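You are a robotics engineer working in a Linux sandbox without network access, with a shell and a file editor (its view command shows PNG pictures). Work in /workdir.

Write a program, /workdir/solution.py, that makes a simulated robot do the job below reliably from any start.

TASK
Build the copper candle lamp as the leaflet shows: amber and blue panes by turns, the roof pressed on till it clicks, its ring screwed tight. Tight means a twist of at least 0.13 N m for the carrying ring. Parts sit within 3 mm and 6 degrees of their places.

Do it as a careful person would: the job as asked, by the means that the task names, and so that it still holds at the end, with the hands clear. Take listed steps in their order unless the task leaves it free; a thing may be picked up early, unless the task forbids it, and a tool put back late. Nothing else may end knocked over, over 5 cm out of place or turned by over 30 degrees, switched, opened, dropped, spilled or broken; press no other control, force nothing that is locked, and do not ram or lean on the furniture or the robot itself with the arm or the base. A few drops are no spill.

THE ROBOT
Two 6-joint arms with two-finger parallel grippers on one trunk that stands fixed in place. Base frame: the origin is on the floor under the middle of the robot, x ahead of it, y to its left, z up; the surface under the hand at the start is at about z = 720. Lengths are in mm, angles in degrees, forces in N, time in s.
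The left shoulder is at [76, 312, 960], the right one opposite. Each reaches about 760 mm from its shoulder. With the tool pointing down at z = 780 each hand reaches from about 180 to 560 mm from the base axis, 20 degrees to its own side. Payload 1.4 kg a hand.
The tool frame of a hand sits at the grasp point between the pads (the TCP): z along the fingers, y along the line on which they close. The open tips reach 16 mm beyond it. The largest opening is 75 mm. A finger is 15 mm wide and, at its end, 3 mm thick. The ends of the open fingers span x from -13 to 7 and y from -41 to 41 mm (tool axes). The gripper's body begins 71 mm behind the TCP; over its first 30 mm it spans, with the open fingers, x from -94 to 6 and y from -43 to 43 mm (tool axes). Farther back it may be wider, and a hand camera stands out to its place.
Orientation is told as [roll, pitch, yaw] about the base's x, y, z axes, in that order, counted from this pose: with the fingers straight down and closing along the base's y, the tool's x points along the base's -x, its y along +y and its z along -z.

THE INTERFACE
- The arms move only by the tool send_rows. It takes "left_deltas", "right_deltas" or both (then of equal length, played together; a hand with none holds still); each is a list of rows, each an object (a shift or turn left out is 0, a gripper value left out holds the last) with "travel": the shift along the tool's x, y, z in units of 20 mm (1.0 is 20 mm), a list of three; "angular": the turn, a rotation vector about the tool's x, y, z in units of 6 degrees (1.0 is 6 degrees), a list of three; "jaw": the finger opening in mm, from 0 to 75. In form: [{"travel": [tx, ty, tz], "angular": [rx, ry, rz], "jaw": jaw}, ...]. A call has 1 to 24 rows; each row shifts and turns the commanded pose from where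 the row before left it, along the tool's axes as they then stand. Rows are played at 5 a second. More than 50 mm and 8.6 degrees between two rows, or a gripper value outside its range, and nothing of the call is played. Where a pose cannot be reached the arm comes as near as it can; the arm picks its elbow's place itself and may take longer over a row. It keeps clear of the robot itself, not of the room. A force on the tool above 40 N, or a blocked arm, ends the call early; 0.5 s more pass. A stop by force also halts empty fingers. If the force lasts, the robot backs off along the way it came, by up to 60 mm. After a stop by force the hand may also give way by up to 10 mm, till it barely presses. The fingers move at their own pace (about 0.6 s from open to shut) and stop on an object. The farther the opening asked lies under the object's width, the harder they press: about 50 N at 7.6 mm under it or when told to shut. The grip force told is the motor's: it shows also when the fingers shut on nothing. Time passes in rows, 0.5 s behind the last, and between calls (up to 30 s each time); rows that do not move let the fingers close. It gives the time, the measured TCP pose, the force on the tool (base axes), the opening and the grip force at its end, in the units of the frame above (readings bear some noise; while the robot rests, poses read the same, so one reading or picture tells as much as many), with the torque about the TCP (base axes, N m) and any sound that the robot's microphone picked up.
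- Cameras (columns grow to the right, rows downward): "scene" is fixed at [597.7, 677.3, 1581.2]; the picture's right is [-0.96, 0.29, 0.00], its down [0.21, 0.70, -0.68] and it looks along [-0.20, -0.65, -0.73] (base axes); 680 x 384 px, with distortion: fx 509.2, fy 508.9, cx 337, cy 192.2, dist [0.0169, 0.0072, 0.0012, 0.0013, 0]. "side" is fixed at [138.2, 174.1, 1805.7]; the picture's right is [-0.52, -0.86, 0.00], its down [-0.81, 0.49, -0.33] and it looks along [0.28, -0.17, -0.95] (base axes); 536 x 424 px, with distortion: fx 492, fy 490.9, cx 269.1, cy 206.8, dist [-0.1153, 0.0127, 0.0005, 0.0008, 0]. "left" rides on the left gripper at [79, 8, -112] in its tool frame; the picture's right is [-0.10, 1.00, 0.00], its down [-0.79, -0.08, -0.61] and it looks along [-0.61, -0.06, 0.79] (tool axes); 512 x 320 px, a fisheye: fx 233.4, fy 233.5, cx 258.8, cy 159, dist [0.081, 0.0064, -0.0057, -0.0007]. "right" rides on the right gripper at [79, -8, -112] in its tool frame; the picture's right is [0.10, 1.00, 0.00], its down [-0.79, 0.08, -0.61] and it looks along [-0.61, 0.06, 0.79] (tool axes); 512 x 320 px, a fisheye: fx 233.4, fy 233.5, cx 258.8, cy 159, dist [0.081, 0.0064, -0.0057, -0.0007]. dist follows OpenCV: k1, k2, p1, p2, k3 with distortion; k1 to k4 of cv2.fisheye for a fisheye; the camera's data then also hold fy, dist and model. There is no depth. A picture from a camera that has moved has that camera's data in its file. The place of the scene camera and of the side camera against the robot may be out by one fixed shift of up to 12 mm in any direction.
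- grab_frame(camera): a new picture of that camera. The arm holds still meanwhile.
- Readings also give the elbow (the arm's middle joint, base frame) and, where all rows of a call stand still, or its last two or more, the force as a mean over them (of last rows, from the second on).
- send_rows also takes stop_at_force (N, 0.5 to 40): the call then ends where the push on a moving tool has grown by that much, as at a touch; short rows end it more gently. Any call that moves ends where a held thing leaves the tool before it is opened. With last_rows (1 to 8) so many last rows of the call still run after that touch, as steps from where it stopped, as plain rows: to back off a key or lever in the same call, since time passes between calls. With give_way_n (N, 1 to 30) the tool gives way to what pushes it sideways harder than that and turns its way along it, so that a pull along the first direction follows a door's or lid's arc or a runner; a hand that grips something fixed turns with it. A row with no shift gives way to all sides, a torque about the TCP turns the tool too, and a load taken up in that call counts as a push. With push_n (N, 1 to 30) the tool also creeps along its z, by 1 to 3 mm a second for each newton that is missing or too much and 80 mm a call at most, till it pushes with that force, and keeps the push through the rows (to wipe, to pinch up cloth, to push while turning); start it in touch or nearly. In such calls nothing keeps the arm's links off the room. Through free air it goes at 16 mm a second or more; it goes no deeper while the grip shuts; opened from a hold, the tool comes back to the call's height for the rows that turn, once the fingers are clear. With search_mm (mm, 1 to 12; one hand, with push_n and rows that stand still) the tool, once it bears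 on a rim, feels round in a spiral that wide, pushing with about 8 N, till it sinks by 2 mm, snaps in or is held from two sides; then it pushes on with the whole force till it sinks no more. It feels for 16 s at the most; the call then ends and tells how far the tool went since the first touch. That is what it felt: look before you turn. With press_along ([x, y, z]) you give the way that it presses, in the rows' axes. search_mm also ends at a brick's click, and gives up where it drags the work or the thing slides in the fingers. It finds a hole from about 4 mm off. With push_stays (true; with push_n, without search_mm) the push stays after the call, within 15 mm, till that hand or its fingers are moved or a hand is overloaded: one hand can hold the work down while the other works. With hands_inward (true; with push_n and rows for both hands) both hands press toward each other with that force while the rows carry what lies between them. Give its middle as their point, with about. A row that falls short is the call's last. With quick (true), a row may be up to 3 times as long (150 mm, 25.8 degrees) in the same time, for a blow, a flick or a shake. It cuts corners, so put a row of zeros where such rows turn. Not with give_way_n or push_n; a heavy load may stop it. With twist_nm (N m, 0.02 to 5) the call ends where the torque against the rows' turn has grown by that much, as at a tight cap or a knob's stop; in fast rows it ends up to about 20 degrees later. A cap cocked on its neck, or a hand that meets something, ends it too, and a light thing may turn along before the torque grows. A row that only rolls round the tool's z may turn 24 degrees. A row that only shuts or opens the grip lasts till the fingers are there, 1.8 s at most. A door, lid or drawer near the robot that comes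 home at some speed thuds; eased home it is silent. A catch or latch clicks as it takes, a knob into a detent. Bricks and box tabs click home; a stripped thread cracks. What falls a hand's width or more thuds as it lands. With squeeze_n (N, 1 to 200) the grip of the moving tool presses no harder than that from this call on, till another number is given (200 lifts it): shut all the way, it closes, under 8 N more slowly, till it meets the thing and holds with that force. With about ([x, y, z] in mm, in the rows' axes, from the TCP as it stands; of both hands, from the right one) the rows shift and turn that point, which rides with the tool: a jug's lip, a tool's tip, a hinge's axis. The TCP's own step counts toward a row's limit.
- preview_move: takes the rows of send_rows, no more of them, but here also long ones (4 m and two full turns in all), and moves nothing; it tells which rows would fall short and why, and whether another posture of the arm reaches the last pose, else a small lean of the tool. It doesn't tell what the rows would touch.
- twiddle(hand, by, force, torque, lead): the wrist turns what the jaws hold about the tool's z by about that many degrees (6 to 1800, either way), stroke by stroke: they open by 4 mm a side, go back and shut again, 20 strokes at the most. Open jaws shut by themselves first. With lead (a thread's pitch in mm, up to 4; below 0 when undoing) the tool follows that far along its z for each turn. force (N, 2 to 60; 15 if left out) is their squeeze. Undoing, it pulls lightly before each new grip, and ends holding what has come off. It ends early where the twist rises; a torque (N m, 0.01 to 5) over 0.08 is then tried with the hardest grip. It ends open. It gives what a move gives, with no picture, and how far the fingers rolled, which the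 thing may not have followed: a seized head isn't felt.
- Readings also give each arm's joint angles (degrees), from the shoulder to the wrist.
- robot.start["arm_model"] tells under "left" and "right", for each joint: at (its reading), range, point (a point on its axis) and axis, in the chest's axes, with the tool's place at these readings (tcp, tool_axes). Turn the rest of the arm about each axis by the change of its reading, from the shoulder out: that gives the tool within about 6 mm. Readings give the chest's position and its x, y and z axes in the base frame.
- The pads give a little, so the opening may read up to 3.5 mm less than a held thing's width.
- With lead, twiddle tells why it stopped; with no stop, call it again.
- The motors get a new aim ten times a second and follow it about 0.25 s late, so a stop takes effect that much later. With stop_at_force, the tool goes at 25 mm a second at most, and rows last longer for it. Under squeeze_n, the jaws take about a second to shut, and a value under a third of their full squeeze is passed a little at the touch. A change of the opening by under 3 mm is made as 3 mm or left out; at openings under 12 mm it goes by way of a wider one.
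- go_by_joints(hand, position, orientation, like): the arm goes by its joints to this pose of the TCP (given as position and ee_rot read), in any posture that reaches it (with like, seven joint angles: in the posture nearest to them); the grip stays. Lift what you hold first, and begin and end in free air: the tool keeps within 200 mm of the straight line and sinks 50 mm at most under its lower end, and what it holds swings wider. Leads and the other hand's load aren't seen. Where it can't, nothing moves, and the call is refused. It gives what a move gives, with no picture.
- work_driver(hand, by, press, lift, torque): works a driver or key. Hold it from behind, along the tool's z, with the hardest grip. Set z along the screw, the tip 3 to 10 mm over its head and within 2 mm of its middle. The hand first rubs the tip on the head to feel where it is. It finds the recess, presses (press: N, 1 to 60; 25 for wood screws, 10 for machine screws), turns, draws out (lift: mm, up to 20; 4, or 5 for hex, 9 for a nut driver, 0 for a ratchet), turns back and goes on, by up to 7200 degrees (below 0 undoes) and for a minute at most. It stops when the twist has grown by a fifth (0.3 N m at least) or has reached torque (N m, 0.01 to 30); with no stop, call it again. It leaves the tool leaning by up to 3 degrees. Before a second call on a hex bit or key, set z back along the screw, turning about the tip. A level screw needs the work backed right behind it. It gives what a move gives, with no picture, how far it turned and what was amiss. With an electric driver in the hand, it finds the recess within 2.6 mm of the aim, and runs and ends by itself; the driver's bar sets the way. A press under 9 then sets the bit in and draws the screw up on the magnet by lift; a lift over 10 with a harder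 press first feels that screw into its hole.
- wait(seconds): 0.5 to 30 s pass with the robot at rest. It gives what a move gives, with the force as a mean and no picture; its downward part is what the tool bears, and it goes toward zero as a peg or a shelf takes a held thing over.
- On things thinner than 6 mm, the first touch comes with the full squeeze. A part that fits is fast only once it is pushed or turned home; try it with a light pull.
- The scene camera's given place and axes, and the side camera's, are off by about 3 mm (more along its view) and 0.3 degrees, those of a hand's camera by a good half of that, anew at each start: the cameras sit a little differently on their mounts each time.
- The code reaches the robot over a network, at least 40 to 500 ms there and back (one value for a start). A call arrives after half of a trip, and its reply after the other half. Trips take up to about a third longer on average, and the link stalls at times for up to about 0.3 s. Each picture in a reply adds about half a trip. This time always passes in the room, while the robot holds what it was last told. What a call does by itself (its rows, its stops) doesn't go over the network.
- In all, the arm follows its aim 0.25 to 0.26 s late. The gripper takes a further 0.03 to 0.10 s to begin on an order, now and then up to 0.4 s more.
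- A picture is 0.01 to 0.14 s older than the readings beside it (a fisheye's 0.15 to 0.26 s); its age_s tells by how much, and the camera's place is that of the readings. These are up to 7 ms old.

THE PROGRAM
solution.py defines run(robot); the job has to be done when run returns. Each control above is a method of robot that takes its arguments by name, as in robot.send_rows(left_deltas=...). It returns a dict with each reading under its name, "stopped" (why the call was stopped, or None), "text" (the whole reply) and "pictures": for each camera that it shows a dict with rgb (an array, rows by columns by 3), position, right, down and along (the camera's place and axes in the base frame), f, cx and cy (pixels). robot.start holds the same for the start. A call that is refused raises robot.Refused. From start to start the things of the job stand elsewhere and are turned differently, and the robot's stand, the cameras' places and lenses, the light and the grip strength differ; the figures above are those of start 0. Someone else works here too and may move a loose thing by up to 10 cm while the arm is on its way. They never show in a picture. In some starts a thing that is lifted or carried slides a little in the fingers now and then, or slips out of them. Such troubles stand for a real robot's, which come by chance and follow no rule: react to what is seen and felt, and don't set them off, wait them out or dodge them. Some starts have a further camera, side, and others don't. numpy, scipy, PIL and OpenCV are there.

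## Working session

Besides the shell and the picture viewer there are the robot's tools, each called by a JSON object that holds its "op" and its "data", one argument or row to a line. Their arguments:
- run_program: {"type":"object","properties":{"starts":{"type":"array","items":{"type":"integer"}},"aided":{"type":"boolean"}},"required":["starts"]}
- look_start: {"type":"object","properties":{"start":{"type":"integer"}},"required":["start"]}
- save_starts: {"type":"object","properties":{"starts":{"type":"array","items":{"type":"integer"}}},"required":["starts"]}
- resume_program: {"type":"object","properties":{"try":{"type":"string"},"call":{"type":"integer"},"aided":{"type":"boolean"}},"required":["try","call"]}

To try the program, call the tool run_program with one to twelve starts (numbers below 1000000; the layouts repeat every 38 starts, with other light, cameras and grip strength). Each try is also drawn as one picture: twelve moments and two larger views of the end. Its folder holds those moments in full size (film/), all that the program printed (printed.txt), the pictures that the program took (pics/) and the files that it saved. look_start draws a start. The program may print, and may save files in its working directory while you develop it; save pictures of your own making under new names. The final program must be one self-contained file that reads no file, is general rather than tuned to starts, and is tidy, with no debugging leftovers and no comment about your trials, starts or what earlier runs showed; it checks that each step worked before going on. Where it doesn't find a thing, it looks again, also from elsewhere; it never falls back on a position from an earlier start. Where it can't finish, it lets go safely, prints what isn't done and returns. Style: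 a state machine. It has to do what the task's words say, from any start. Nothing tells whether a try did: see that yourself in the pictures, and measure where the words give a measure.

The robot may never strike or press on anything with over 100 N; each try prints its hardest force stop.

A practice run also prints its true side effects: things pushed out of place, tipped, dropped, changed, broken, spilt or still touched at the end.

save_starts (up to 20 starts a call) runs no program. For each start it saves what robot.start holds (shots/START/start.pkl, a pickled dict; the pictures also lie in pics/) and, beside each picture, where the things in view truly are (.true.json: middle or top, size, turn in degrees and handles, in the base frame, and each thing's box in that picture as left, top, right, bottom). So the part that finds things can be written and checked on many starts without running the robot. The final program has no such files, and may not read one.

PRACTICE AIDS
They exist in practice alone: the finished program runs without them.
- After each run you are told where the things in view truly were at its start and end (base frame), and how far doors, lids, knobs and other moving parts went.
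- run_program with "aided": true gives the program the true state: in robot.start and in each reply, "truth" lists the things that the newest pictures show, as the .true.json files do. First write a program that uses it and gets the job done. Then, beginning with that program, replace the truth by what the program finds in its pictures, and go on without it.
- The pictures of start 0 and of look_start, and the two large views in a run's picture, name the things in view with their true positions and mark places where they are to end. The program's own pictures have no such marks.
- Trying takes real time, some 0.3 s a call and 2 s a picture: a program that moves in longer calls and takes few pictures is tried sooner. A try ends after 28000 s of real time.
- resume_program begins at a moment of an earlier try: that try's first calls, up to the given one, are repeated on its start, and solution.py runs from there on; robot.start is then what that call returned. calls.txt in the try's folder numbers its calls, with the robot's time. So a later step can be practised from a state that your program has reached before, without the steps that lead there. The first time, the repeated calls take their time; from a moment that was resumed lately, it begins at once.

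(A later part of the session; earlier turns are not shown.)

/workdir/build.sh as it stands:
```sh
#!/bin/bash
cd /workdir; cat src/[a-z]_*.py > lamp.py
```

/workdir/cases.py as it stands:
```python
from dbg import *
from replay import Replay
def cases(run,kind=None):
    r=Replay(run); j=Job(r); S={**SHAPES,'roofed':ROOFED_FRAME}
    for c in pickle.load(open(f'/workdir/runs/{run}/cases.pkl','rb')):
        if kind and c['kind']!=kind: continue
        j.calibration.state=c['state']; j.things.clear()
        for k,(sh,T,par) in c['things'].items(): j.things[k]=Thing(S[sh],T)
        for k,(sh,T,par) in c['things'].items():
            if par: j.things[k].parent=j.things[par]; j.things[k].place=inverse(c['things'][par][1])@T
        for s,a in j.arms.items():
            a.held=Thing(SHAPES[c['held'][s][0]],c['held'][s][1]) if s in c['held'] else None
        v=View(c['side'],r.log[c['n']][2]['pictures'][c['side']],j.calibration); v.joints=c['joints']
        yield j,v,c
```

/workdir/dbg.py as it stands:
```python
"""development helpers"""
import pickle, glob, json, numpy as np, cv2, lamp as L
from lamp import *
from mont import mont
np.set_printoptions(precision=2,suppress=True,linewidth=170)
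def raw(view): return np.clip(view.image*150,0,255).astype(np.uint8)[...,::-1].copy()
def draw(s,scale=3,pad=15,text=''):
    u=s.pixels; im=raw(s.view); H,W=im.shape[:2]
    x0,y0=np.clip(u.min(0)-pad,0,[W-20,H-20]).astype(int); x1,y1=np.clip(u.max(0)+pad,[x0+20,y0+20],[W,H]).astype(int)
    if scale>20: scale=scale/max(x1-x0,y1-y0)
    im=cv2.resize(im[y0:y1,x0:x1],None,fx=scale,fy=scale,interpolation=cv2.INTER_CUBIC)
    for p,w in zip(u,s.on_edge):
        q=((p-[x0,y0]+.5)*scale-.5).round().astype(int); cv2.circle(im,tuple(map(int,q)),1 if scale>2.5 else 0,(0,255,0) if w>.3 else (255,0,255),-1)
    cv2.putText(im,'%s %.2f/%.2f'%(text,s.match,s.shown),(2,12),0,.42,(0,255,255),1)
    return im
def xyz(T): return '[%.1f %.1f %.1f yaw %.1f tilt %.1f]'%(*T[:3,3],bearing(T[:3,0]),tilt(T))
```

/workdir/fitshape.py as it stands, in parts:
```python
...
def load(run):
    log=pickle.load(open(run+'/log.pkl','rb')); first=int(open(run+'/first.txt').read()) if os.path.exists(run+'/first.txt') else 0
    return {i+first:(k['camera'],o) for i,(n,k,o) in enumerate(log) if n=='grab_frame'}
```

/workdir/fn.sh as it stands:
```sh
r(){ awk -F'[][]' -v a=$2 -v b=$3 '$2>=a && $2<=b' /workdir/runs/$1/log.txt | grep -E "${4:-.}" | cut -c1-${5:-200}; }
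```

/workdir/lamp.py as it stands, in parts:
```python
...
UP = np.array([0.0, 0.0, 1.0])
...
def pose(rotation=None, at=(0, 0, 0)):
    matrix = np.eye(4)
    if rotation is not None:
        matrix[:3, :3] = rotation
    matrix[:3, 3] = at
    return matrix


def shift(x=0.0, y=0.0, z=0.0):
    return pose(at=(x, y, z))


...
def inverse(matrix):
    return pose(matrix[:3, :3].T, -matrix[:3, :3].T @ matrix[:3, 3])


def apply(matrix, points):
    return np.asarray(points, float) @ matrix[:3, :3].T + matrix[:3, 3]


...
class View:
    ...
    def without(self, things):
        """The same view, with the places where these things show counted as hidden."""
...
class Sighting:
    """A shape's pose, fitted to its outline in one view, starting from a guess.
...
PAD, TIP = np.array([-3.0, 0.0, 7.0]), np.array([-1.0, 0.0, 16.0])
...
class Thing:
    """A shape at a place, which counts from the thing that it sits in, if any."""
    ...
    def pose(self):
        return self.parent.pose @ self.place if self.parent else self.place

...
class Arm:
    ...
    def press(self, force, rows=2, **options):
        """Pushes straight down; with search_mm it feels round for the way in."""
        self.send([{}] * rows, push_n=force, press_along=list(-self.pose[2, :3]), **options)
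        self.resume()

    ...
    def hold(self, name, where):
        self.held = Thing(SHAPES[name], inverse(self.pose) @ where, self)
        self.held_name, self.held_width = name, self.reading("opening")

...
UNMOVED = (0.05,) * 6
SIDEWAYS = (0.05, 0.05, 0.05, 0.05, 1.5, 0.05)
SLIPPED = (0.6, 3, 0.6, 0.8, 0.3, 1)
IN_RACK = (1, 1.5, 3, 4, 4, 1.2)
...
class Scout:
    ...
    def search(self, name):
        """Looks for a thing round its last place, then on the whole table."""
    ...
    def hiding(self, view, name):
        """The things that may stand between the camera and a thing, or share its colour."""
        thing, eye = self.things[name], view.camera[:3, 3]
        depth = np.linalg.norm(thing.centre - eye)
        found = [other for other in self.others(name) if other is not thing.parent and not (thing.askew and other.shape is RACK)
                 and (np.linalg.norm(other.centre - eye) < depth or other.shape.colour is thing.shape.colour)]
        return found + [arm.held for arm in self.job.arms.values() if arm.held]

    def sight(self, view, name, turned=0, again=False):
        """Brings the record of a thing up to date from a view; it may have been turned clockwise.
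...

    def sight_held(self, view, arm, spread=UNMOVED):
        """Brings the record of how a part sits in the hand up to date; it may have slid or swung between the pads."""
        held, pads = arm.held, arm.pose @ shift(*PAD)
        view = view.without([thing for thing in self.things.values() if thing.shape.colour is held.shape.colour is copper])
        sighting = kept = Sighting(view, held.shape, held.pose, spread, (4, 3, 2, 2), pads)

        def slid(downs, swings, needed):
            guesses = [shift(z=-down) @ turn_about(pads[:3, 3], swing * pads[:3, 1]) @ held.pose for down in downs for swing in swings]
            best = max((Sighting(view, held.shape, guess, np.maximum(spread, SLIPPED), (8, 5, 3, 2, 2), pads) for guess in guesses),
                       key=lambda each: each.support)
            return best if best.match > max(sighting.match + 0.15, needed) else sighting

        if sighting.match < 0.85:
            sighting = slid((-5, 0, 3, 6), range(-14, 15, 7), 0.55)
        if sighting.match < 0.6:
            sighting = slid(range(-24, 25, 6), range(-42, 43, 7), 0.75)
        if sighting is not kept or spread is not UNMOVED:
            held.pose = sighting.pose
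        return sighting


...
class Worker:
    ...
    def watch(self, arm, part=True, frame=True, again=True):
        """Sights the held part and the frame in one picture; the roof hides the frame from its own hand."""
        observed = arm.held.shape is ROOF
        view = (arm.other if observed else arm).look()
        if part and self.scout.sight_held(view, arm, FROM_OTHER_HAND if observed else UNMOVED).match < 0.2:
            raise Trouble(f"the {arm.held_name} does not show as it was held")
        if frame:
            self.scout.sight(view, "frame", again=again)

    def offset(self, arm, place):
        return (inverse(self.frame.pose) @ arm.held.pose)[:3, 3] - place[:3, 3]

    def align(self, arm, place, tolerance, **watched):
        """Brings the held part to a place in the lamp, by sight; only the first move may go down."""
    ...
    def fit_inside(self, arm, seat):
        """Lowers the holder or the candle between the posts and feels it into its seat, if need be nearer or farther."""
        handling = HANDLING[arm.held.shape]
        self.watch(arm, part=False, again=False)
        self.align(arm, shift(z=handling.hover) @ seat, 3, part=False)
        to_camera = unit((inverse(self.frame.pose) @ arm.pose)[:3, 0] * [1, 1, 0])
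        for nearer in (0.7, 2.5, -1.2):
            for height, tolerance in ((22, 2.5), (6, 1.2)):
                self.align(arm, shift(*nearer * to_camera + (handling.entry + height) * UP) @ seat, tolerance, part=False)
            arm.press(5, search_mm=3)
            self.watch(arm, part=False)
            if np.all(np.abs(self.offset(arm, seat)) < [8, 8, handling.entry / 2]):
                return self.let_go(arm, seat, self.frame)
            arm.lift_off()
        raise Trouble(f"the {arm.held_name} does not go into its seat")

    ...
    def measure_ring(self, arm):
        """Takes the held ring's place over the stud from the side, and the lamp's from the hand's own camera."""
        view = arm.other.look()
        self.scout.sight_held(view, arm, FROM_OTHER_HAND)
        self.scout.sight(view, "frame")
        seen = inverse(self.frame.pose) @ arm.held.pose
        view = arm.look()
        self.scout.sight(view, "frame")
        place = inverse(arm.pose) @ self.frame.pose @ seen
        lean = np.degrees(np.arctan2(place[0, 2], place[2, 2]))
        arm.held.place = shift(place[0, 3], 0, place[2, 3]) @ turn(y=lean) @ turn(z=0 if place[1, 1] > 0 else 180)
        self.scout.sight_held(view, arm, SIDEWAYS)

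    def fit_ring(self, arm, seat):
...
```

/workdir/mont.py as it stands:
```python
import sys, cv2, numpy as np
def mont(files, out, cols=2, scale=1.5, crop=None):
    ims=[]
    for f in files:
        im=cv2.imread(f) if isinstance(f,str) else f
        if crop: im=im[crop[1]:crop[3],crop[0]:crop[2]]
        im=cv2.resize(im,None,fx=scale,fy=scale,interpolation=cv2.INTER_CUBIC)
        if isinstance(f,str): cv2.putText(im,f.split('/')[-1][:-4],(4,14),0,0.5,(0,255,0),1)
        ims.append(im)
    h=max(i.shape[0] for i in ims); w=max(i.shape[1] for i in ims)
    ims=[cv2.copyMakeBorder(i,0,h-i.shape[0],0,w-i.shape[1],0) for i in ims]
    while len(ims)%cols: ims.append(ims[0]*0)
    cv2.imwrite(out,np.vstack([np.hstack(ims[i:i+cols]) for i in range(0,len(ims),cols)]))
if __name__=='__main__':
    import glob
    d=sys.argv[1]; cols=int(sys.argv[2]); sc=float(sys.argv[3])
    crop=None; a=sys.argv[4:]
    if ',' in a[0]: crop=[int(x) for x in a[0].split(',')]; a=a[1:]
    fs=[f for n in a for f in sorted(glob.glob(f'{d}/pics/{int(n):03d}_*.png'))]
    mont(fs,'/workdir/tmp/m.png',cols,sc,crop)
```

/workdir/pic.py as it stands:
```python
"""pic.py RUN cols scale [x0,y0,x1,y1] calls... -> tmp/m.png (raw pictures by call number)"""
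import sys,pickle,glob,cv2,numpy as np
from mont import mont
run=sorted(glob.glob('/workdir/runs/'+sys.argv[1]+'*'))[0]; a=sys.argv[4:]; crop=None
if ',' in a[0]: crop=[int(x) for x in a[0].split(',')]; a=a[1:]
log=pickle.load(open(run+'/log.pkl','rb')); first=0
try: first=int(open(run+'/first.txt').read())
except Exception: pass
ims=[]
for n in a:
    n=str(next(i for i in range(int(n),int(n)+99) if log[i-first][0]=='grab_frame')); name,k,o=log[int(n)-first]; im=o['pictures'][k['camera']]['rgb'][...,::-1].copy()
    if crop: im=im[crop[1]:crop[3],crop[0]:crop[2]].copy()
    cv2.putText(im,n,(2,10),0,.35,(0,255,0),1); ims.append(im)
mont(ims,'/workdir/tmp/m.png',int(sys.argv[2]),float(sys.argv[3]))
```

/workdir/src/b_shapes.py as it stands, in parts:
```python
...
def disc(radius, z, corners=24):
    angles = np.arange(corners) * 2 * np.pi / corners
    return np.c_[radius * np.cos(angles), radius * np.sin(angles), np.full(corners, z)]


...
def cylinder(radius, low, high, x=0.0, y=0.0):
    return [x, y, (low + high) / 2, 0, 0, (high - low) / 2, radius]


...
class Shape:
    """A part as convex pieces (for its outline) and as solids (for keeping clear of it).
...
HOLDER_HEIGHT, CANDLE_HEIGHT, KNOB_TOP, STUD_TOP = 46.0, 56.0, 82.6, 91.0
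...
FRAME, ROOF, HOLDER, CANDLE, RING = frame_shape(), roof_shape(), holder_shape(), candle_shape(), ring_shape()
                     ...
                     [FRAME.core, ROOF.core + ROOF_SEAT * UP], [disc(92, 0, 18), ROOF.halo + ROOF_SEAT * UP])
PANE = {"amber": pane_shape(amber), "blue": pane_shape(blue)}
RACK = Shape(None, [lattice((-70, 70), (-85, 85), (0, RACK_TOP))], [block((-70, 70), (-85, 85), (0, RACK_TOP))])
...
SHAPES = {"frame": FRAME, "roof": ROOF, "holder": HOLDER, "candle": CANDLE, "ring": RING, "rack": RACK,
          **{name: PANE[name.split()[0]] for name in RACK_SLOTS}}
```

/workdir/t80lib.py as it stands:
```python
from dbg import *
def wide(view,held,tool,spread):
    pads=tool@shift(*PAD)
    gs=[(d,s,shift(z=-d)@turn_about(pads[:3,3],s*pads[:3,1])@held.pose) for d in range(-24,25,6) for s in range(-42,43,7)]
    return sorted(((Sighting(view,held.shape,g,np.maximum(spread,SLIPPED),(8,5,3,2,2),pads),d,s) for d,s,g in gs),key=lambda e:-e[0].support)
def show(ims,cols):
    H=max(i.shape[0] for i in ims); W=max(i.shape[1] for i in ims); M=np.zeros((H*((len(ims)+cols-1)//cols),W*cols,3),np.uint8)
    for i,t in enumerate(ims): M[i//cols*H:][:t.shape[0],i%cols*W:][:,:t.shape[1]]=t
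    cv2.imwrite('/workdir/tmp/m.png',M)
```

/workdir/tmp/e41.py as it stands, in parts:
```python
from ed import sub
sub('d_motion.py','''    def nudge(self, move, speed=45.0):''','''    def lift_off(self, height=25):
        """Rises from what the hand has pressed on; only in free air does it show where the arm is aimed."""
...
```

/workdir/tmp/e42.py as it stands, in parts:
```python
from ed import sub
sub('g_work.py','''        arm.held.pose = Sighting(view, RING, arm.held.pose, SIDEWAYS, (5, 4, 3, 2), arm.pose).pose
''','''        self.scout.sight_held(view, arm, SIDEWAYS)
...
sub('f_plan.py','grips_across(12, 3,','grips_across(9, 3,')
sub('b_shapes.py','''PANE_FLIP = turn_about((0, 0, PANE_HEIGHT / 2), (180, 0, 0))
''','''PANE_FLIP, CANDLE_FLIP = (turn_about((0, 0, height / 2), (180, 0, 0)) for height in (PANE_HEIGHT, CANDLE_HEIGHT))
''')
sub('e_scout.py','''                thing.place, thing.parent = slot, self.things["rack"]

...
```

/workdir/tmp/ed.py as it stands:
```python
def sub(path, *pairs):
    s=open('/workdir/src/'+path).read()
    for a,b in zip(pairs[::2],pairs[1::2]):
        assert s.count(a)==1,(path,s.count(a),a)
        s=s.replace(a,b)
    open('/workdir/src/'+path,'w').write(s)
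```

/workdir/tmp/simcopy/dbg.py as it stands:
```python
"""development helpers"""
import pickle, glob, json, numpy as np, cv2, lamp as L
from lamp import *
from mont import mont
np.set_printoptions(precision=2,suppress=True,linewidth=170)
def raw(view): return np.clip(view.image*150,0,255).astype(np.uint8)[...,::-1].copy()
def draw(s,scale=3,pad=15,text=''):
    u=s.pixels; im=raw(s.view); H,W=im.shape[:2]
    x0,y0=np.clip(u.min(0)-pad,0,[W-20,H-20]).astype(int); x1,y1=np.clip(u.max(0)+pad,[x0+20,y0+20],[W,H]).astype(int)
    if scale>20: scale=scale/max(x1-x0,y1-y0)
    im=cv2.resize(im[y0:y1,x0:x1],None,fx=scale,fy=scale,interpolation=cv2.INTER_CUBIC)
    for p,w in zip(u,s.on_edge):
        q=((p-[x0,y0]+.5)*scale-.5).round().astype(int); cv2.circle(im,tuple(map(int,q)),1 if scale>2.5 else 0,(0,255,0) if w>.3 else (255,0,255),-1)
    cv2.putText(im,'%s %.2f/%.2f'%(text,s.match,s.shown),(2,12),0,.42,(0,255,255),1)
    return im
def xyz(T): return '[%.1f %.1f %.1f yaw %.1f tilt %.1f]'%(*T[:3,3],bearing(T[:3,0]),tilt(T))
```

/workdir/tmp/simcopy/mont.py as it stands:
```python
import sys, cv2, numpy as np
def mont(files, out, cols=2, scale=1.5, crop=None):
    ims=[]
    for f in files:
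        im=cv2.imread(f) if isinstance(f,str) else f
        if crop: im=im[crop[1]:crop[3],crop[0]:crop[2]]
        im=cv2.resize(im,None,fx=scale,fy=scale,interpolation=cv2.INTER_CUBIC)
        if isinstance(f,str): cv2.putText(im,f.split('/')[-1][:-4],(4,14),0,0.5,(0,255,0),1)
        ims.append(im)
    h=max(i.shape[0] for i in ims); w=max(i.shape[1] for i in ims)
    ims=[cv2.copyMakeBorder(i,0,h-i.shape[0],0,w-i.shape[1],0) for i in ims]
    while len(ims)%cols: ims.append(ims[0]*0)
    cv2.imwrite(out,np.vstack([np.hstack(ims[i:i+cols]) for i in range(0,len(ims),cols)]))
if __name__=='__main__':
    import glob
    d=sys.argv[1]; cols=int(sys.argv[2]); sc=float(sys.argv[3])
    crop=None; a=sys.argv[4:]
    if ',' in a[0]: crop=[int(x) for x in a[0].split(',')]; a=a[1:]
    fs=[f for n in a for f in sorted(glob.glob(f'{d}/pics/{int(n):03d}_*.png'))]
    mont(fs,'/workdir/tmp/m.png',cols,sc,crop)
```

View /workdir/tmp/m.png

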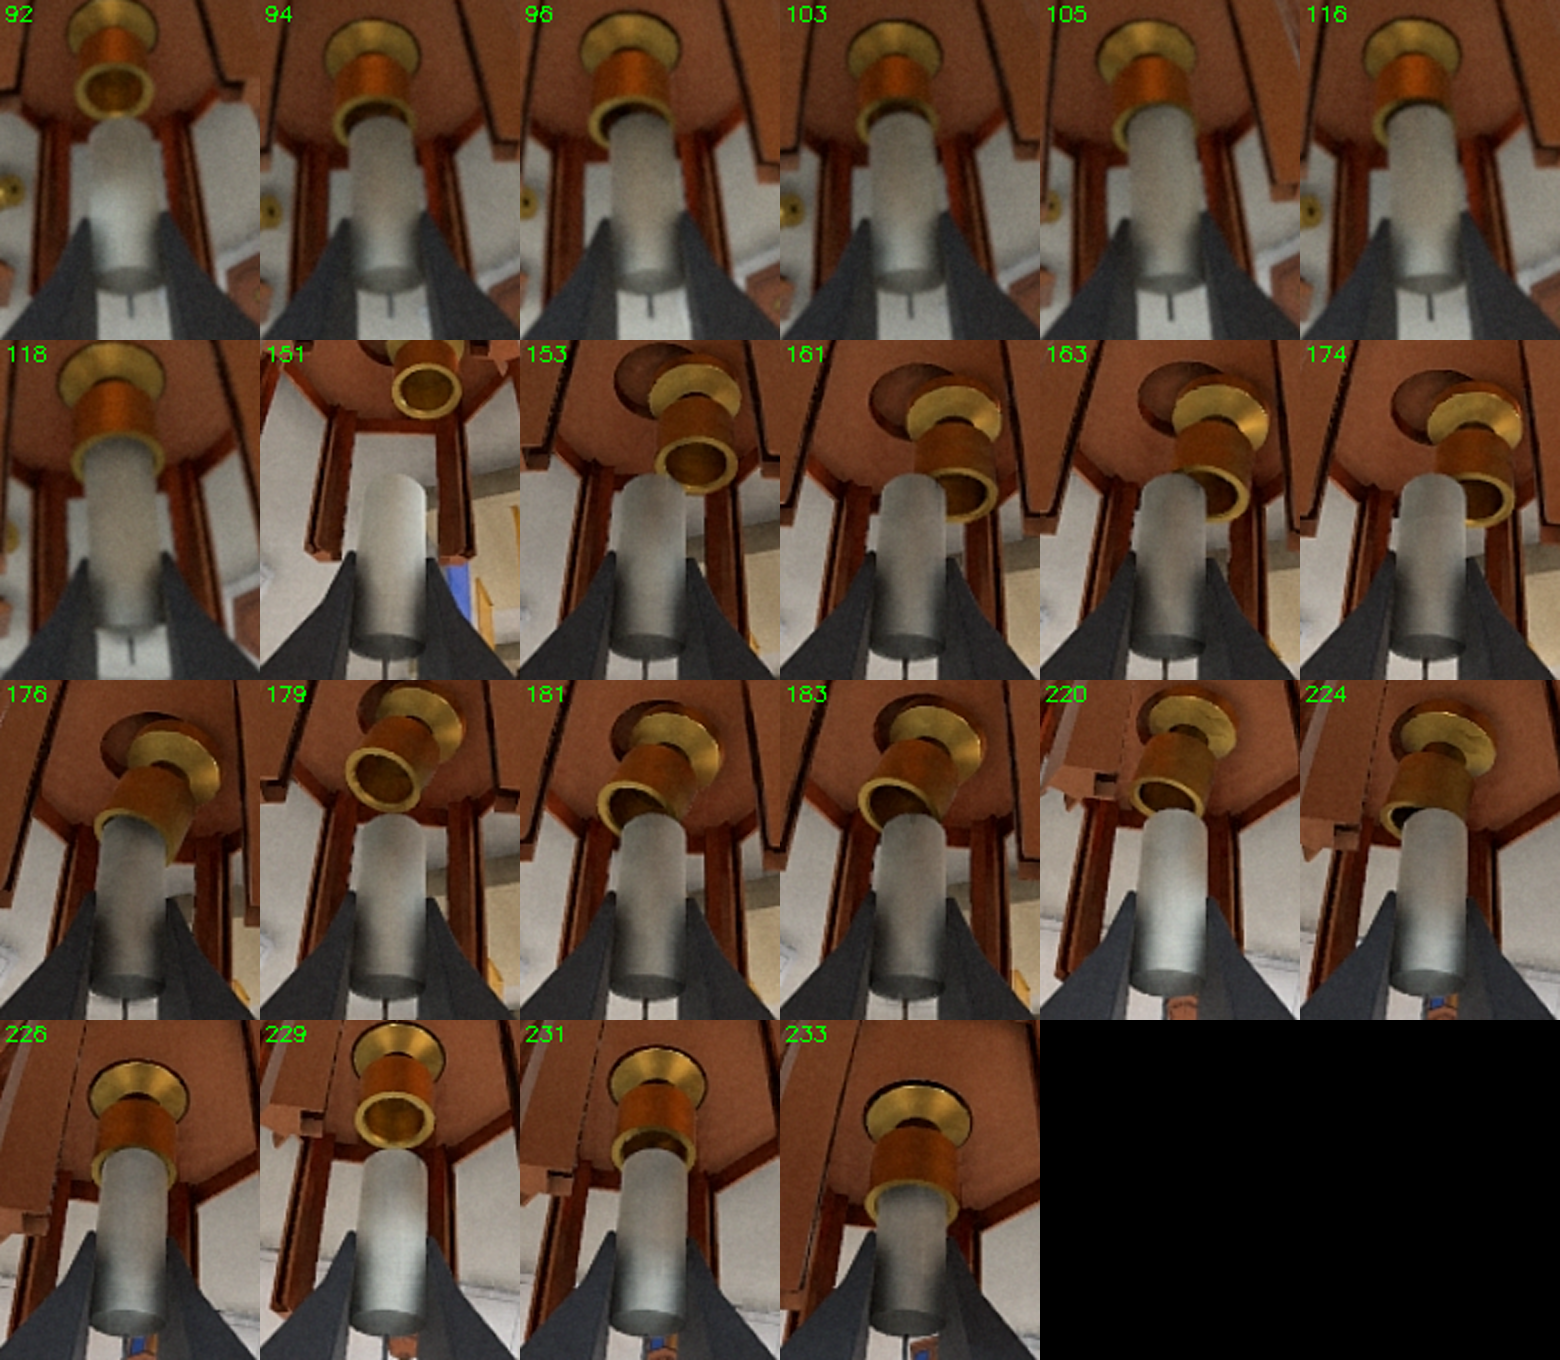

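```bash
cd /workdir && cat > t84.py <<'E'
from cases import *
from t80lib import show
import re
CUP=Shape(brass,[disc(15,HOLDER_HEIGHT,36)],[cylinder(15,0,46)])
ims=[]
for s in list(range(66,76))+[91,93]:
    run='040_start%d'%s; log=pickle.load(open(f'runs/{run}/log.pkl','rb')); out=[]
    for j,v,c in cases(run,'sight'):
        if c['side'] not in c['held'] or c['held'][c['side']][0]!='candle' or c['name']!='frame': continue
        name,hp,tool=c['held'][c['side']]; f=j.scout.sight(v,'frame',again=True).pose
        z=(inverse(f)@hp)[2,3]
        if 'push_n' in log[c['n']-1][1]:
            out.append('PRESS z%.0f %s'%(z,re.search(r'first touch: (.*)',log[c['n']-1][2]['text'])[1])); break
        if z>100: continue
        pads=tool@shift(*PAD); y0=apply(inverse(tool)@hp,(0,0,20))[1]
        k=Sighting(v,CANDLE,shift(*(-y0*tool[:3,1]))@hp,SIDEWAYS,(4,3,2,2),pads); y1=apply(inverse(tool)@k.pose,(0,0,20))[1]
        r=Sighting(v.without([Thing(CANDLE,k.pose)]),CUP,f@shift(z=HOLDER_SEAT),(.05,.05,.05,2,2,.05),(5,4,3,2,2))
        d=r.pose[:3,3]-apply(f,(0,0,HOLDER_SEAT)); away=np.cross(UP,tool[:3,1]); away*=-np.sign(away@tool[:3,0])
        out.append('z%.0f y%.1f>%.1f(%.2f) cup y%.1f x%.1f(%.2f/%.2f)'%(z,y0,y1,k.match,d@tool[:3,1],d@away,r.match,r.shown))
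        if len(out)==1: ims+=[draw(r,200,text=str(s))]
    print(s,' | '.join(out[:2]+out[-2:] if len(out)>4 else out))
show(ims,6)
E
python t84.py; grep -h -A1 "STATE put_in \['holder" /dev/null; for f in runs/0[34][80]_start[6-9]?/log.txt; do awk '/STATE/{c=($3=="put_in"&&$4~/holder/)} c&&/  press /{sub(/.*touch: /,""); printf "%s ",$0}' $f; done
```

```text
66 z82 y0.3>1.0(0.59) cup y0.0 x-0.2(0.86/0.73) | z66 y0.3>0.9(0.68) cup y-0.0 x-0.1(0.84/0.60) | PRESS z43 [-0.7, -0.1, -0.8]
67 z82 y0.1>-0.2(0.55) cup y0.4 x-0.2(0.86/0.76) | z66 y0.1>-0.5(0.57) cup y0.3 x-0.0(0.84/0.63) | z62 y0.1>-0.2(0.75) cup y0.4 x0.0(0.74/0.61) | PRESS z43 [-0.8, 0.2, -0.4]
68 z83 y-0.5>-0.3(0.68) cup y-0.3 x-0.1(0.86/0.76) | z67 y-0.5>-0.5(0.68) cup y-0.2 x0.1(0.81/0.60) | PRESS z44 [0.1, -0.3, -0.6]
69 z85 y0.6>1.1(0.74) cup y-0.1 x0.3(0.87/0.80) | z68 y0.6>0.3(0.72) cup y-0.1 x0.3(0.81/0.63) | PRESS z42 [0.7, 0.9, -0.1]
70 z77 y0.1>0.2(0.88) cup y0.2 x-0.5(0.84/0.64) | z66 y0.1>-0.1(0.78) cup y0.0 x-0.4(0.81/0.59) | z62 y0.1>-0.1(0.81) cup y0.1 x-0.5(0.82/0.63) | PRESS z43 [-0.9, 0.1, -0.1]
71 z82 y0.2>-0.8(0.65) cup y0.3 x-0.3(0.86/0.73) | z64 y0.2>-0.6(0.62) cup y0.1 x-0.3(0.84/0.59) | z64 y0.2>-0.3(0.50) cup y0.2 x-0.1(0.84/0.60) | PRESS z42 [0.2, 0.7, -0.5]
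72 z83 y-0.3>-0.1(0.62) cup y0.4 x-0.8(0.86/0.73) | z65 y-0.3>-0.2(0.73) cup y0.3 x-0.7(0.84/0.60) | z63 y-0.3>0.0(0.64) cup y0.4 x-0.7(0.85/0.62) | PRESS z44 [-8.3, 2.8, -18.2]
73 z84 y1.0>0.8(0.55) cup y0.5 x-0.1(0.85/0.71) | z68 y1.0>-0.0(0.45) cup y0.6 x-0.1(0.80/0.59) | z66 y1.0>-0.3(0.38) cup y0.6 x0.1(0.84/0.61) | PRESS z42 [-0.4, 0.1, -0.4]
74 z84 y1.0>0.8(0.75) cup y0.3 x-0.6(0.86/0.73) | z69 y1.0>0.5(0.86) cup y0.2 x-0.5(0.84/0.60) | z67 y1.0>0.5(0.76) cup y0.4 x-0.6(0.84/0.61) | PRESS z41 [-0.6, 0.4, -0.2]
75 z83 y-0.9>-0.4(0.63) cup y0.3 x-0.9(0.86/0.78) | z66 y-0.9>-0.4(0.80) cup y0.3 x-0.9(0.84/0.62) | PRESS z62 [0.4, -0.4, -0.4]
91 z85 y-1.6>1.0(0.39) cup y-0.9 x-0.6(0.85/0.81) | z66 y-1.6>-0.9(0.43) cup y-0.7 x-0.4(0.84/0.61) | z65 y-1.6>-0.6(0.51) cup y-0.5 x-0.7(0.84/0.61) | PRESS z62 [-0.2, 0.2, -0.5]
93 z83 y-0.2>-0.5(0.76) cup y0.5 x-0.6(0.86/0.74) | z67 y-0.2>-0.7(0.76) cup y0.5 x-0.7(0.84/0.60) | z67 y-0.2>-0.3(0.77) cup y0.6 x-0.8(0.84/0.61) | PRESS z42 [0.4, 0.1, -0.6]
[0.5, 0.1, -0.2]'] [0.6, -0.1, -0.2]'] [1.0, -0.5, 0.2]'] [0.2, -0.3, -0.3]'] [-0.1, 0.0, -0.1]'] [0.6, 0.2, -0.1]'] [-0.5, 0.0, -0.3]'] [-0.1, 0.2, -0.1]'] [0.4, 0.7, 0.0]'] [0.2, 0.9, 0.3]'] [0.3, 0.4, 0.0]'] [-0.4, 0.1, 0.0]'] [0.4, 0.9, 0.1]'] [0.1, 0.2, -0.2]'] [-0.5, 0.7, -0.3]'] [-0.3, 0.5, 0.1]'] [0.3, 0.3, 0.0]'] [0.3, 0.8, -0.2]'] [0.5, 0.4, 0.0]'] [-0.3, 0.5, -0.3]'] [0.4, 0.5, 0.1]'] [0.2, 0.8, 0.3]'] 
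```

View /workdir/tmp/m.png

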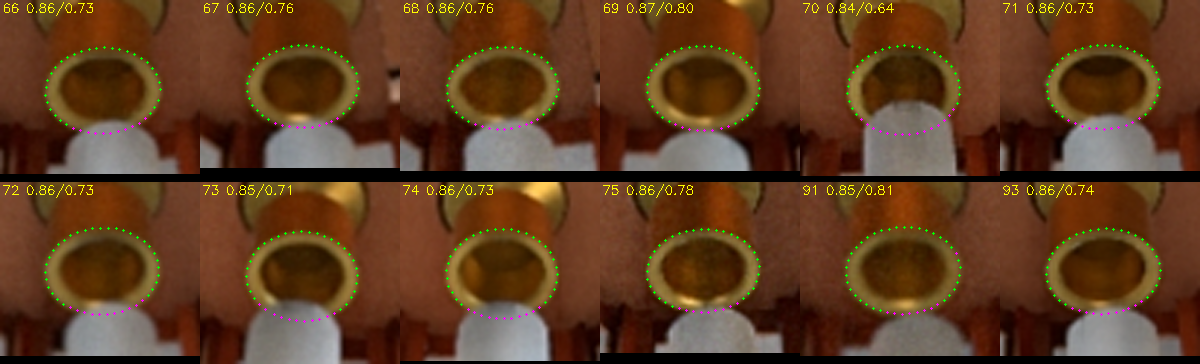

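```bash
cd /workdir/tmp && cat > e43.py <<'E'
from ed import sub
sub('d_motion.py','''        self.held = Thing(SHAPES[name], inverse(self.pose) @ where, self)
''','''        """Records a part as held; the fingers have brought its axis to their middle."""
        place = inverse(self.pose) @ where
        on_axis = apply(place, apply(inverse(place), PAD) * UP)
        self.held = Thing(SHAPES[name], shift(y=-on_axis[1]) @ place, self)
''')
sub('b_shapes.py','''PANE = {"amber"''','''CUP_RIM = Shape(brass, [disc(15, HOLDER_HEIGHT, 36)], [])
PANE = {"amber"''')
sub('e_scout.py','''SLIPPED = ''','''LEVEL = (0.05, 0.05, 0.05, 2, 2, 0.05)
SLIPPED = ''',
'''    def sight_held(self, view, arm, spread=UNMOVED):''','''    def sight_cup(self, view):
        """Refines the lamp's place by the rim of the holder's cup, if that shows."""
        frame, holder = self.things["frame"], self.things["holder"]
        rim = Sighting(view.without(self.hiding(view, "holder")), CUP_RIM, holder.pose, LEVEL, (5, 4, 3, 2, 2))
        if rim.match > 0.65 and rim.shown > 0.4:
            frame.pose = shift(*(rim.pose - holder.pose)[:3, 3]) @ frame.pose

    @staticmethod
    def sight_across(view, arm):
        """Fits only where the held part shows across the fingers, so that it counts as the same camera sees the lamp."""
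        arm.held.pose = Sighting(view, arm.held.shape, arm.held.pose, SIDEWAYS, (4, 3, 2, 2), arm.pose).pose

    def sight_held(self, view, arm, spread=UNMOVED):''')
sub('g_work.py','''        self.scout.sight_held(view, arm, SIDEWAYS)
''','''        self.scout.sight_across(view, arm)
''',
'''            self.scout.sight(view, "frame", again=again)

''','''            self.scout.sight(view, "frame", again=again)
        if arm.held.shape is CANDLE:
            self.scout.sight_across(view, arm)
            self.scout.sight_cup(view)

''',
'''        """Lowers the holder or the candle between the posts and feels it into its seat, if need be nearer or farther."""''',
'''        """Lowers the holder or the candle between the posts and presses it into its seat, if need be nearer or farther."""''',
'''        for nearer in (0.7, 2.5, -1.2):
            for height, tolerance in ((22, 2.5), (6, 1.2)):''','''        for nearer, feel in ((0.3, {}), (1.8, {}), (-1.3, {}), (0.8, {"search_mm": 3})):
            for height, tolerance in ((22, 2.5), (6, 1.0)):''',
'''            arm.press(5, search_mm=3)
''','''            arm.press(5, rows=14, **feel)
''')
E
python e43.py; cd ..; ./build.sh; cat tmp/sim_b.txt | cut -c1-200 | grep -v "^[0-9]*  [^!]*!press[LR][0-9]* [^!]*!The lamp"; grep -n "def hold" -A8 lamp.py; python - <<'E'
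import pickle
for s in (66,67):
  log=pickle.load(open(f'/workdir/runs/040_start{s}/log.pkl','rb'))
  for i,(n,k,o) in enumerate(log):
    if 'push_n' in k and ('search_mm' in k or i and all(not r for r in list(k.values())[0])): print(s,i,k['push_n'],k.get('search_mm'),len(list(k.values())[0]),'dt %.1f'%(o['clock']-log[i-1][2]['clock']),'dz %.1f'%(o[list(k)[0][:-6]+'position'][2]-[l for l in log[:i] if list(k)[0][:-6]+'position' in l[2]][-1][2][list(k)[0][:-6]+'position'][2]))
E
```

```text
390:def holder_shape():
391-    pieces = [lathed((19, 0), (19, 7), (6.5, 13)), lathed((6.5, 7), (6.5, 25)), lathed((15, 23.5), (15, HOLDER_HEIGHT))]
392-    lying = shift(z=19) @ turn(x=96)
393-    core = [disc(13, 4, 6), disc(10, 28, 4), disc(11, 40, 6)]
394-    return Shape(brass, pieces, [cylinder(19, 0, 12), cylinder(15, 0, HOLDER_HEIGHT)], [(STANDING, 1), (lying, 360)],
395-                 core, [disc(30, 0, 10), disc(26, 44, 10), disc(1, 60, 2)])
396-
397-
398-def candle_shape():
--
1020:    def hold(self, name, where):
1021-        """Records a part as held; the fingers have brought its axis to their middle."""
1022-        place = inverse(self.pose) @ where
1023-        on_axis = apply(place, apply(inverse(place), PAD) * UP)
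1024-        self.held = Thing(SHAPES[name], shift(y=-on_axis[1]) @ place, self)
1025-        self.held_name, self.held_width = name, self.reading("opening")
1026-
1027-    def release(self, by=10):
1028-        self.held = self.held_name = None
--
2060:    def holding(self):
2061-        return next((arm for arm in self.arms.values() if arm.held), None)
2062-
2063-    def survey(self):
2064-        self.scout.survey()
2065-        self.surveyed = True
2066-        return self.choose
2067-
2068-    def choose(self):Traceback (most recent call last):
  File "<stdin>", line 5, in <module>
KeyError: 'clock'
```

```bash
cd /workdir; wc -l tmp/sim_b.txt; python - <<'E'
import pickle
for s in (66,67):
  log=pickle.load(open(f'/workdir/runs/040_start{s}/log.pkl','rb'))
  for i,(n,k,o) in enumerate(log):
    if 'push_n' in k and all(not r for r in list(k.values())[0]):
        key=list(k)[0][:-6]+'position'; p=[l for l in log[:i] if key in l[2]][-1][2]
        print(s,i,k['push_n'],k.get('search_mm'),len(list(k.values())[0]),'dt %.1f'%(o['clock']-p['clock']),'dz %.1f'%(o[key][2]-p[key][2]))
E
```

```text
5 tmp/sim_b.txt
66 73 5 3 2 dt 19.1 dz -16.5
66 96 5 3 2 dt 19.3 dz -23.8
66 373 5 4 2 dt 18.7 dz -13.0
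66 432 4 None 8 dt 3.1 dz -12.1
67 66 5 3 2 dt 18.6 dz -15.6
67 95 5 3 2 dt 19.3 dz -21.3
67 310 5 4 2 dt 13.8 dz -8.6
67 399 4 None 8 dt 1.5 dz 0.0
67 413 4 3 8 dt 13.4 dz -7.3
67 435 4 None 8 dt 2.8 dz -10.8
```

```bash
cd /workdir/tmp && python - <<'E'
from ed import sub
sub('g_work.py','arm.press(5, rows=14, **feel)','arm.press(6, rows=10, **feel)')
E
cd ..; ./build.sh; echo "040_start91/snap_choose43.pkl 2" > resume.txt
```

```text
(no output)
```

{"op": "resume_program", "data": {
  "try": "040_start91",
  "call": 43
}}

```text
start 91: the program ran to its end; ended at 132 s after 57 calls; force stops 0; side effects: none; picture: runs/042_start91/film.png
truly, at the start (base frame, mm): copper frame middle [505.0, 19.0, 780.0], turned 94.0 degrees; candle holder middle [386.0, -43.0, 743.0], turned -11.0 degrees; short candle middle [398.0, 111.0, 750.0], turned 97.0 degrees; amber pane middle [434.0, 282.0, 777.0], turned -91.0 degrees; blue pane middle [432.0, 196.0, 777.0], turned -91.0 degrees; amber pane middle [482.0, 195.0, 777.0], turned -91.0 degrees; blue pane middle [484.0, 281.0, 777.0], turned -91.0 degrees; amber pane middle [534.0, 280.0, 777.0], turned -91.0 degrees; blue pane middle [532.0, 194.0, 777.0], turned -91.0 degrees; copper roof middle [510.0, -282.0, 765.0], turned -72.0 degrees; carrying ring middle [506.0, -136.0, 728.0], turned -27.0 degrees; pane rack middle [483.0, 238.0, 732.0], turned -91.0 degrees; button peg middle [490.0, 490.0, 748.0], turned 180.0 degrees; button peg middle [540.0, 490.0, 748.0], turned 180.0 degrees; cedar rail middle [595.0, 490.0, 801.0], turned -90.0 degrees; rail rack middle [575.0, 490.0, 733.0], turned -90.0 degrees
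truly, at the end (base frame, mm): copper frame middle [505.0, 19.0, 780.0], turned 94.0 degrees; candle holder middle [505.0, 19.0, 756.0], turned -5.0 degrees; short candle middle [505.0, 18.0, 791.0], turned 82.0 degrees; amber pane middle [434.0, 282.0, 777.0], turned -91.0 degrees; blue pane middle [432.0, 196.0, 777.0], turned -91.0 degrees; amber pane middle [482.0, 195.0, 777.0], turned -91.0 degrees; blue pane middle [484.0, 281.0, 777.0], turned -91.0 degrees; amber pane middle [534.0, 280.0, 777.0], turned -91.0 degrees; blue pane middle [532.0, 194.0, 777.0], turned -91.0 degrees; copper roof middle [510.0, -282.0, 765.0], turned -72.0 degrees; carrying ring middle [506.0, -136.0, 728.0], turned -27.0 degrees; button peg middle [490.0, 490.0, 748.0], turned 180.0 degrees; pane rack middle [483.0, 238.0, 732.0], turned -91.0 degrees; button peg middle [540.0, 490.0, 748.0], turned 180.0 degrees; cedar rail middle [595.0, 490.0, 801.0], turned -90.0 degrees; rail rack middle [575.0, 490.0, 733.0], turned -90.0 degrees
```

```bash
cd /workdir && . ./fn.sh; r 042_start91 43 260 'Setback|press|rel|held|cand ' 150 | head -60; echo "040_start91/snap_recover559.pkl 1 lost:candle (400,0)" > resume.txt; grep -a "candle" runs/040_start91/*.txt | tail -3 | cut -c1-200;  cat tmp/sim_b.txt | cut -c1-200 | grep -v "^[0-9]*  [^!]*!press[LR][0-9]* [^!]*!The lamp"; wc -l tmp/sim_b.txt
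```

```text
[56]   see held holder 0.78/0.76 ('grip', array([ 5.1, -1.1, 21.4]), 'tilt 0.4') 
[58]   rel [1.5 1.7 139.7 yaw -29.4 tilt 0.5] F [-3.4, 1.8, -1.6] lag [-0.5  0.9  4.5] true 
[60]   rel [0.3 -0.0 135.7 yaw -29.6 tilt 0.3] F [-3.3, 1.6, -2.2] lag [0.1 1.2 3.9] true 
[62]   rel [-0.1 0.8 45.8 yaw -29.6 tilt 0.1] F [-1.1, -0.1, 1.3] lag [-0.1 -0.   5.5] true 
[64]   rel [-0.4 1.2 29.4 yaw -29.6 tilt 0.1] F [-0.2, 0.5, 0.2] lag [-0.9  0.7  5.2] true 
[65]   press (6,) {'rows': 10} [-2.8, 2.0, 6.3] None []
[66]   rel [0.1 -0.8 12.5 yaw -29.6 tilt 0.3] F [-2.8, 2.0, 6.3] lag [0. 0. 0.] true 
[78]   see held candle 0.76/0.47 ('grip', array([ 0.6, -0.8, 15.7]), 'tilt 0.2') 
[80]   rel [1.5 -1.5 134.3 yaw -54.4 tilt 0.6] F [-4.7, 1.7, -0.6] lag [1.2 0.7 1.5] true 
[82]   rel [-0.5 -0.6 134.2 yaw -54.7 tilt 0.3] F [-4.2, 1.4, 0.1] lag [1.2 1.  1.3] true 
[84]   rel [-0.1 2.5 82.8 yaw -54.3 tilt 0.6] F [0.2, -0.2, 0.7] lag [-0.5  1.3  2.9] true 
[86]   rel [0.7 2.1 67.4 yaw -54.6 tilt 0.1] F [0.0, -0.5, 1.1] lag [-0.6  1.6  4. ] true 
[88]   rel [0.6 2.4 65.6 yaw -54.7 tilt 0.1] F [-2.6, 1.6, -0.9] lag [-0.6  2.8  2.7] true 
[90]   rel [0.5 -1.4 66.0 yaw -54.9 tilt 0.2] F [-3.1, 2.0, -0.9] lag [0.4 1.3 3.2] true 
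[92]   rel [-0.5 0.7 63.2 yaw -54.9 tilt 0.2] F [1.0, -0.6, -0.3] lag [-0.5  1.6  0.9] true 
[93]   press (6,) {'rows': 10} [-2.0, 1.4, 10.1] None []
[94]   rel [-0.2 0.8 43.7 yaw -55.0 tilt 0.1] F [-2.0, 1.4, 10.1] lag [0. 0. 0.] true 
runs/040_start91/log.txt:[646] STATE withdraw ['candle'] candle left 0.99 meet=False spot=None t=1036
runs/040_start91/log.txt:[654] STATE report ['candle'] candle left 0.99 meet=False spot=None t=1056
runs/040_start91/log.txt:[654] Not done: the candle is not put in; the amber pane 1 is not put in; the amber pane 2 is not put in; the amber pane 3 is not put in; the blue pane 1 is not put in; the bl
12 tmp/sim_b.txt
```

{"op": "resume_program", "data": {
  "try": "040_start91",
  "call": 654
}}

```text
start 91: the program ran to its end; ended at 1251 s after 140 calls; force stops 0; side effects: none; picture: runs/043_start91/film.png
truly, at the start (base frame, mm): copper frame middle [505.0, 19.0, 780.0], turned 94.0 degrees; candle holder middle [386.0, -43.0, 743.0], turned -11.0 degrees; short candle middle [398.0, 111.0, 750.0], turned 97.0 degrees; amber pane middle [434.0, 282.0, 777.0], turned -91.0 degrees; blue pane middle [432.0, 196.0, 777.0], turned -91.0 degrees; amber pane middle [482.0, 195.0, 777.0], turned -91.0 degrees; blue pane middle [484.0, 281.0, 777.0], turned -91.0 degrees; amber pane middle [534.0, 280.0, 777.0], turned -91.0 degrees; blue pane middle [532.0, 194.0, 777.0], turned -91.0 degrees; copper roof middle [510.0, -282.0, 765.0], turned -72.0 degrees; carrying ring middle [506.0, -136.0, 728.0], turned -27.0 degrees; pane rack middle [483.0, 238.0, 732.0], turned -91.0 degrees; button peg middle [490.0, 490.0, 748.0], turned 180.0 degrees; button peg middle [540.0, 490.0, 748.0], turned 180.0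 degrees; cedar rail middle [595.0, 490.0, 801.0], turned -90.0 degrees; rail rack middle [575.0, 490.0, 733.0], turned -90.0 degrees
truly, at the end (base frame, mm): copper frame middle [470.0, 28.0, 780.0], turned 87.0 degrees; candle holder middle [470.0, 28.0, 756.0], turned -11.0 degrees; short candle middle [470.0, 28.0, 791.0], turned -81.0 degrees; amber pane middle [434.0, 282.0, 777.0], turned -91.0 degrees; blue pane middle [432.0, 196.0, 777.0], turned -91.0 degrees; amber pane middle [482.0, 195.0, 777.0], turned -91.0 degrees; blue pane middle [484.0, 281.0, 777.0], turned -91.0 degrees; amber pane middle [534.0, 280.0, 777.0], turned -91.0 degrees; blue pane middle [532.0, 194.0, 777.0], turned -91.0 degrees; copper roof middle [510.0, -282.0, 765.0], turned -72.0 degrees; carrying ring middle [506.0, -136.0, 728.0], turned -27.0 degrees; button peg middle [490.0, 490.0, 748.0], turned 180.0 degrees; pane rack middle [483.0, 238.0, 732.0], turned -91.0 degrees; button peg middle [540.0, 490.0, 748.0], turned 180.0 degrees; cedar rail middle [595.0, 490.0, 801.0], turned -90.0 degrees; rail rack middle [575.0, 490.0, 733.0], turned -90.0 degrees
```

```bash
cd /workdir; . ./fn.sh; r 043_start91 559 800 'STATE|Setback|press|held|cand |see candle' 150 | head -70; cat tmp/sim_b.txt | cut -c1-200 | grep -v "^[0-9]*  [^!]*!press[LR][0-9]* [^!]*!The lamp"; wc -l tmp/sim_b.txt; python -c "
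import cv2,glob
f=sorted(glob.glob('runs/043_start91/pics/*'));print(len(f),f[-3:])"
```

```text
[559] STATE recover ['candle'] candle left 0.99 meet=False spot=None t=1045
[570] cand candle 3 [(0.14, 0.39, 336, -115, 89), (0.1, 0.44, 304, -126, 0), (0.1, 0.55, 288, -106, 90)]
[572] cand candle 4 [(0.11, 0.4, 333, 39, 90), (0.11, 0.46, 341, 61, 89), (0.08, 0.49, 343, -120, 89)]
[574] cand candle 5 [(0.1, 0.47, 292, -70, 89), (0.09, 0.36, 294, -114, 90), (0.07, 0.49, 343, -120, 89)]
[577] cand candle 6 [(0.09, 0.47, 292, -70, 89), (0.09, 0.42, 339, -113, 89), (0.08, 0.31, 370, -128, 0)]
[601] cand candle 10 [(0.46, 0.77, 361, -132, 90), (0.18, 0.53, 373, -140, 90), (0.17, 0.58, 342, -123, 89)]
[603]   see candle 0.90/1.00 [361.0 -130.8 731.9 yaw 61.3 tilt 90.1] 
[605]   see candle 0.80/0.86 [360.6 -131.0 733.0 yaw 61.3 tilt 90.0] 
[607]   see candle 0.82/0.66 [358.3 -135.6 731.6 yaw 60.6 tilt 90.0] 
[607] STATE choose ['candle'] candle left 0.99 meet=False spot=None t=1122
[607] STATE pick ['candle'] candle right 0.45 meet=True spot=None t=1122
[610]   see candle 0.89/1.00 [362.5 -132.2 731.1 yaw 61.0 tilt 90.0] 
[612]   see candle 0.88/1.00 [362.2 -131.9 730.4 yaw 61.3 tilt 90.1] 
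[614]   see candle 0.91/1.00 [362.4 -131.8 730.3 yaw 61.2 tilt 90.1] 
[616]   see candle 0.78/0.83 [362.6 -132.1 729.5 yaw 61.3 tilt 90.1] 
[618]   see candle 0.76/0.82 [362.6 -131.9 729.3 yaw 61.2 tilt 90.1] 
[621]   see held candle 0.68/0.44 ('grip', array([-22.6,  -0.7,   9. ]), 'tilt 90.1') 
[621] STATE hand_over ['candle'] candle right 0.45 meet=True spot=None t=1139
[625]   see held candle 0.59/0.62 ('grip', array([-25.5,  -1.7,  13.5]), 'tilt 49.2') 
[627]   see held candle 0.57/0.62 ('grip', array([-27.3,  -0.1,  12.3]), 'tilt 48.7') 
[629]   see held candle 0.52/0.58 ('grip', array([-27.2,   0.2,  12. ]), 'tilt 48.8') 
[634]   see held candle 0.76/0.62 ('grip', array([ 2.6, -3. , 21.3]), 'tilt 49.6') 
[634] STATE put_in ['candle'] candle right 0.45 meet=True spot=None t=1161
[637] Setback: the frame is not where it was
[637] STATE recover ['candle'] candle right 0.45 meet=True spot=None t=1169
[646] cand frame 3 [(0.5, 0.71, 462, 21, 0), (0.17, 0.54, 462, 19, 0), (0.11, 0.67, 462, 23, 0)]
[648]   see held candle 0.20/0.51 ('grip', array([ 2.3, -1.7, 21.1]), 'tilt 17.3') 
[659] cand candle 3 [(0.3, 0.7, 407, -149, 0), (0.14, 0.41, 332, -41, 90), (0.12, 0.34, 399, -146, 89)]
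[661] cand candle 4 [(0.38, 0.8, 407, -148, 0), (0.19, 0.54, 393, -159, 90), (0.13, 0.4, 407, -149, 89)]
[661] STATE choose ['candle'] candle right 0.45 meet=True spot=None t=1210
[661] STATE pick ['candle'] candle right 0.76 meet=False spot=None t=1210
[664]   see candle 0.71/0.96 [407.5 -148.8 721.4 yaw 3.2 tilt 0.1] 
[666]   see candle 0.69/0.94 [408.2 -147.6 719.7 yaw 6.2 tilt 0.2] 
[668]   see candle 0.72/0.83 [406.8 -147.5 720.2 yaw -6.8 tilt 0.2] 
[670]   see candle 0.73/0.79 [407.3 -147.6 720.4 yaw -0.2 tilt 0.3] 
[673]   see held candle 0.65/0.52 ('grip', array([ 2.6,  0.4, 15.4]), 'tilt 0.3') 
[673] STATE put_in ['candle'] candle right 0.76 meet=False spot=None t=1221
[692]   press (6,) {'rows': 10} [-0.6, -1.0, 8.3] None []
[695] STATE withdraw ['amber pane 1'] candle right 0.76 meet=False spot=None t=1243
[699] STATE report ['amber pane 1'] candle right 0.76 meet=False spot=None t=1251
19 tmp/sim_b.txt
108 ['runs/043_start91/pics/840_right.png', 'runs/043_start91/pics/842_right.json', 'runs/043_start91/pics/842_right.png']
```

```bash
cd /workdir; cat runs/043_start91/first.txt; echo; python pic.py 043_start91 4 1.5 150,20,370,260 603 605 673 693
```

```text
559
```

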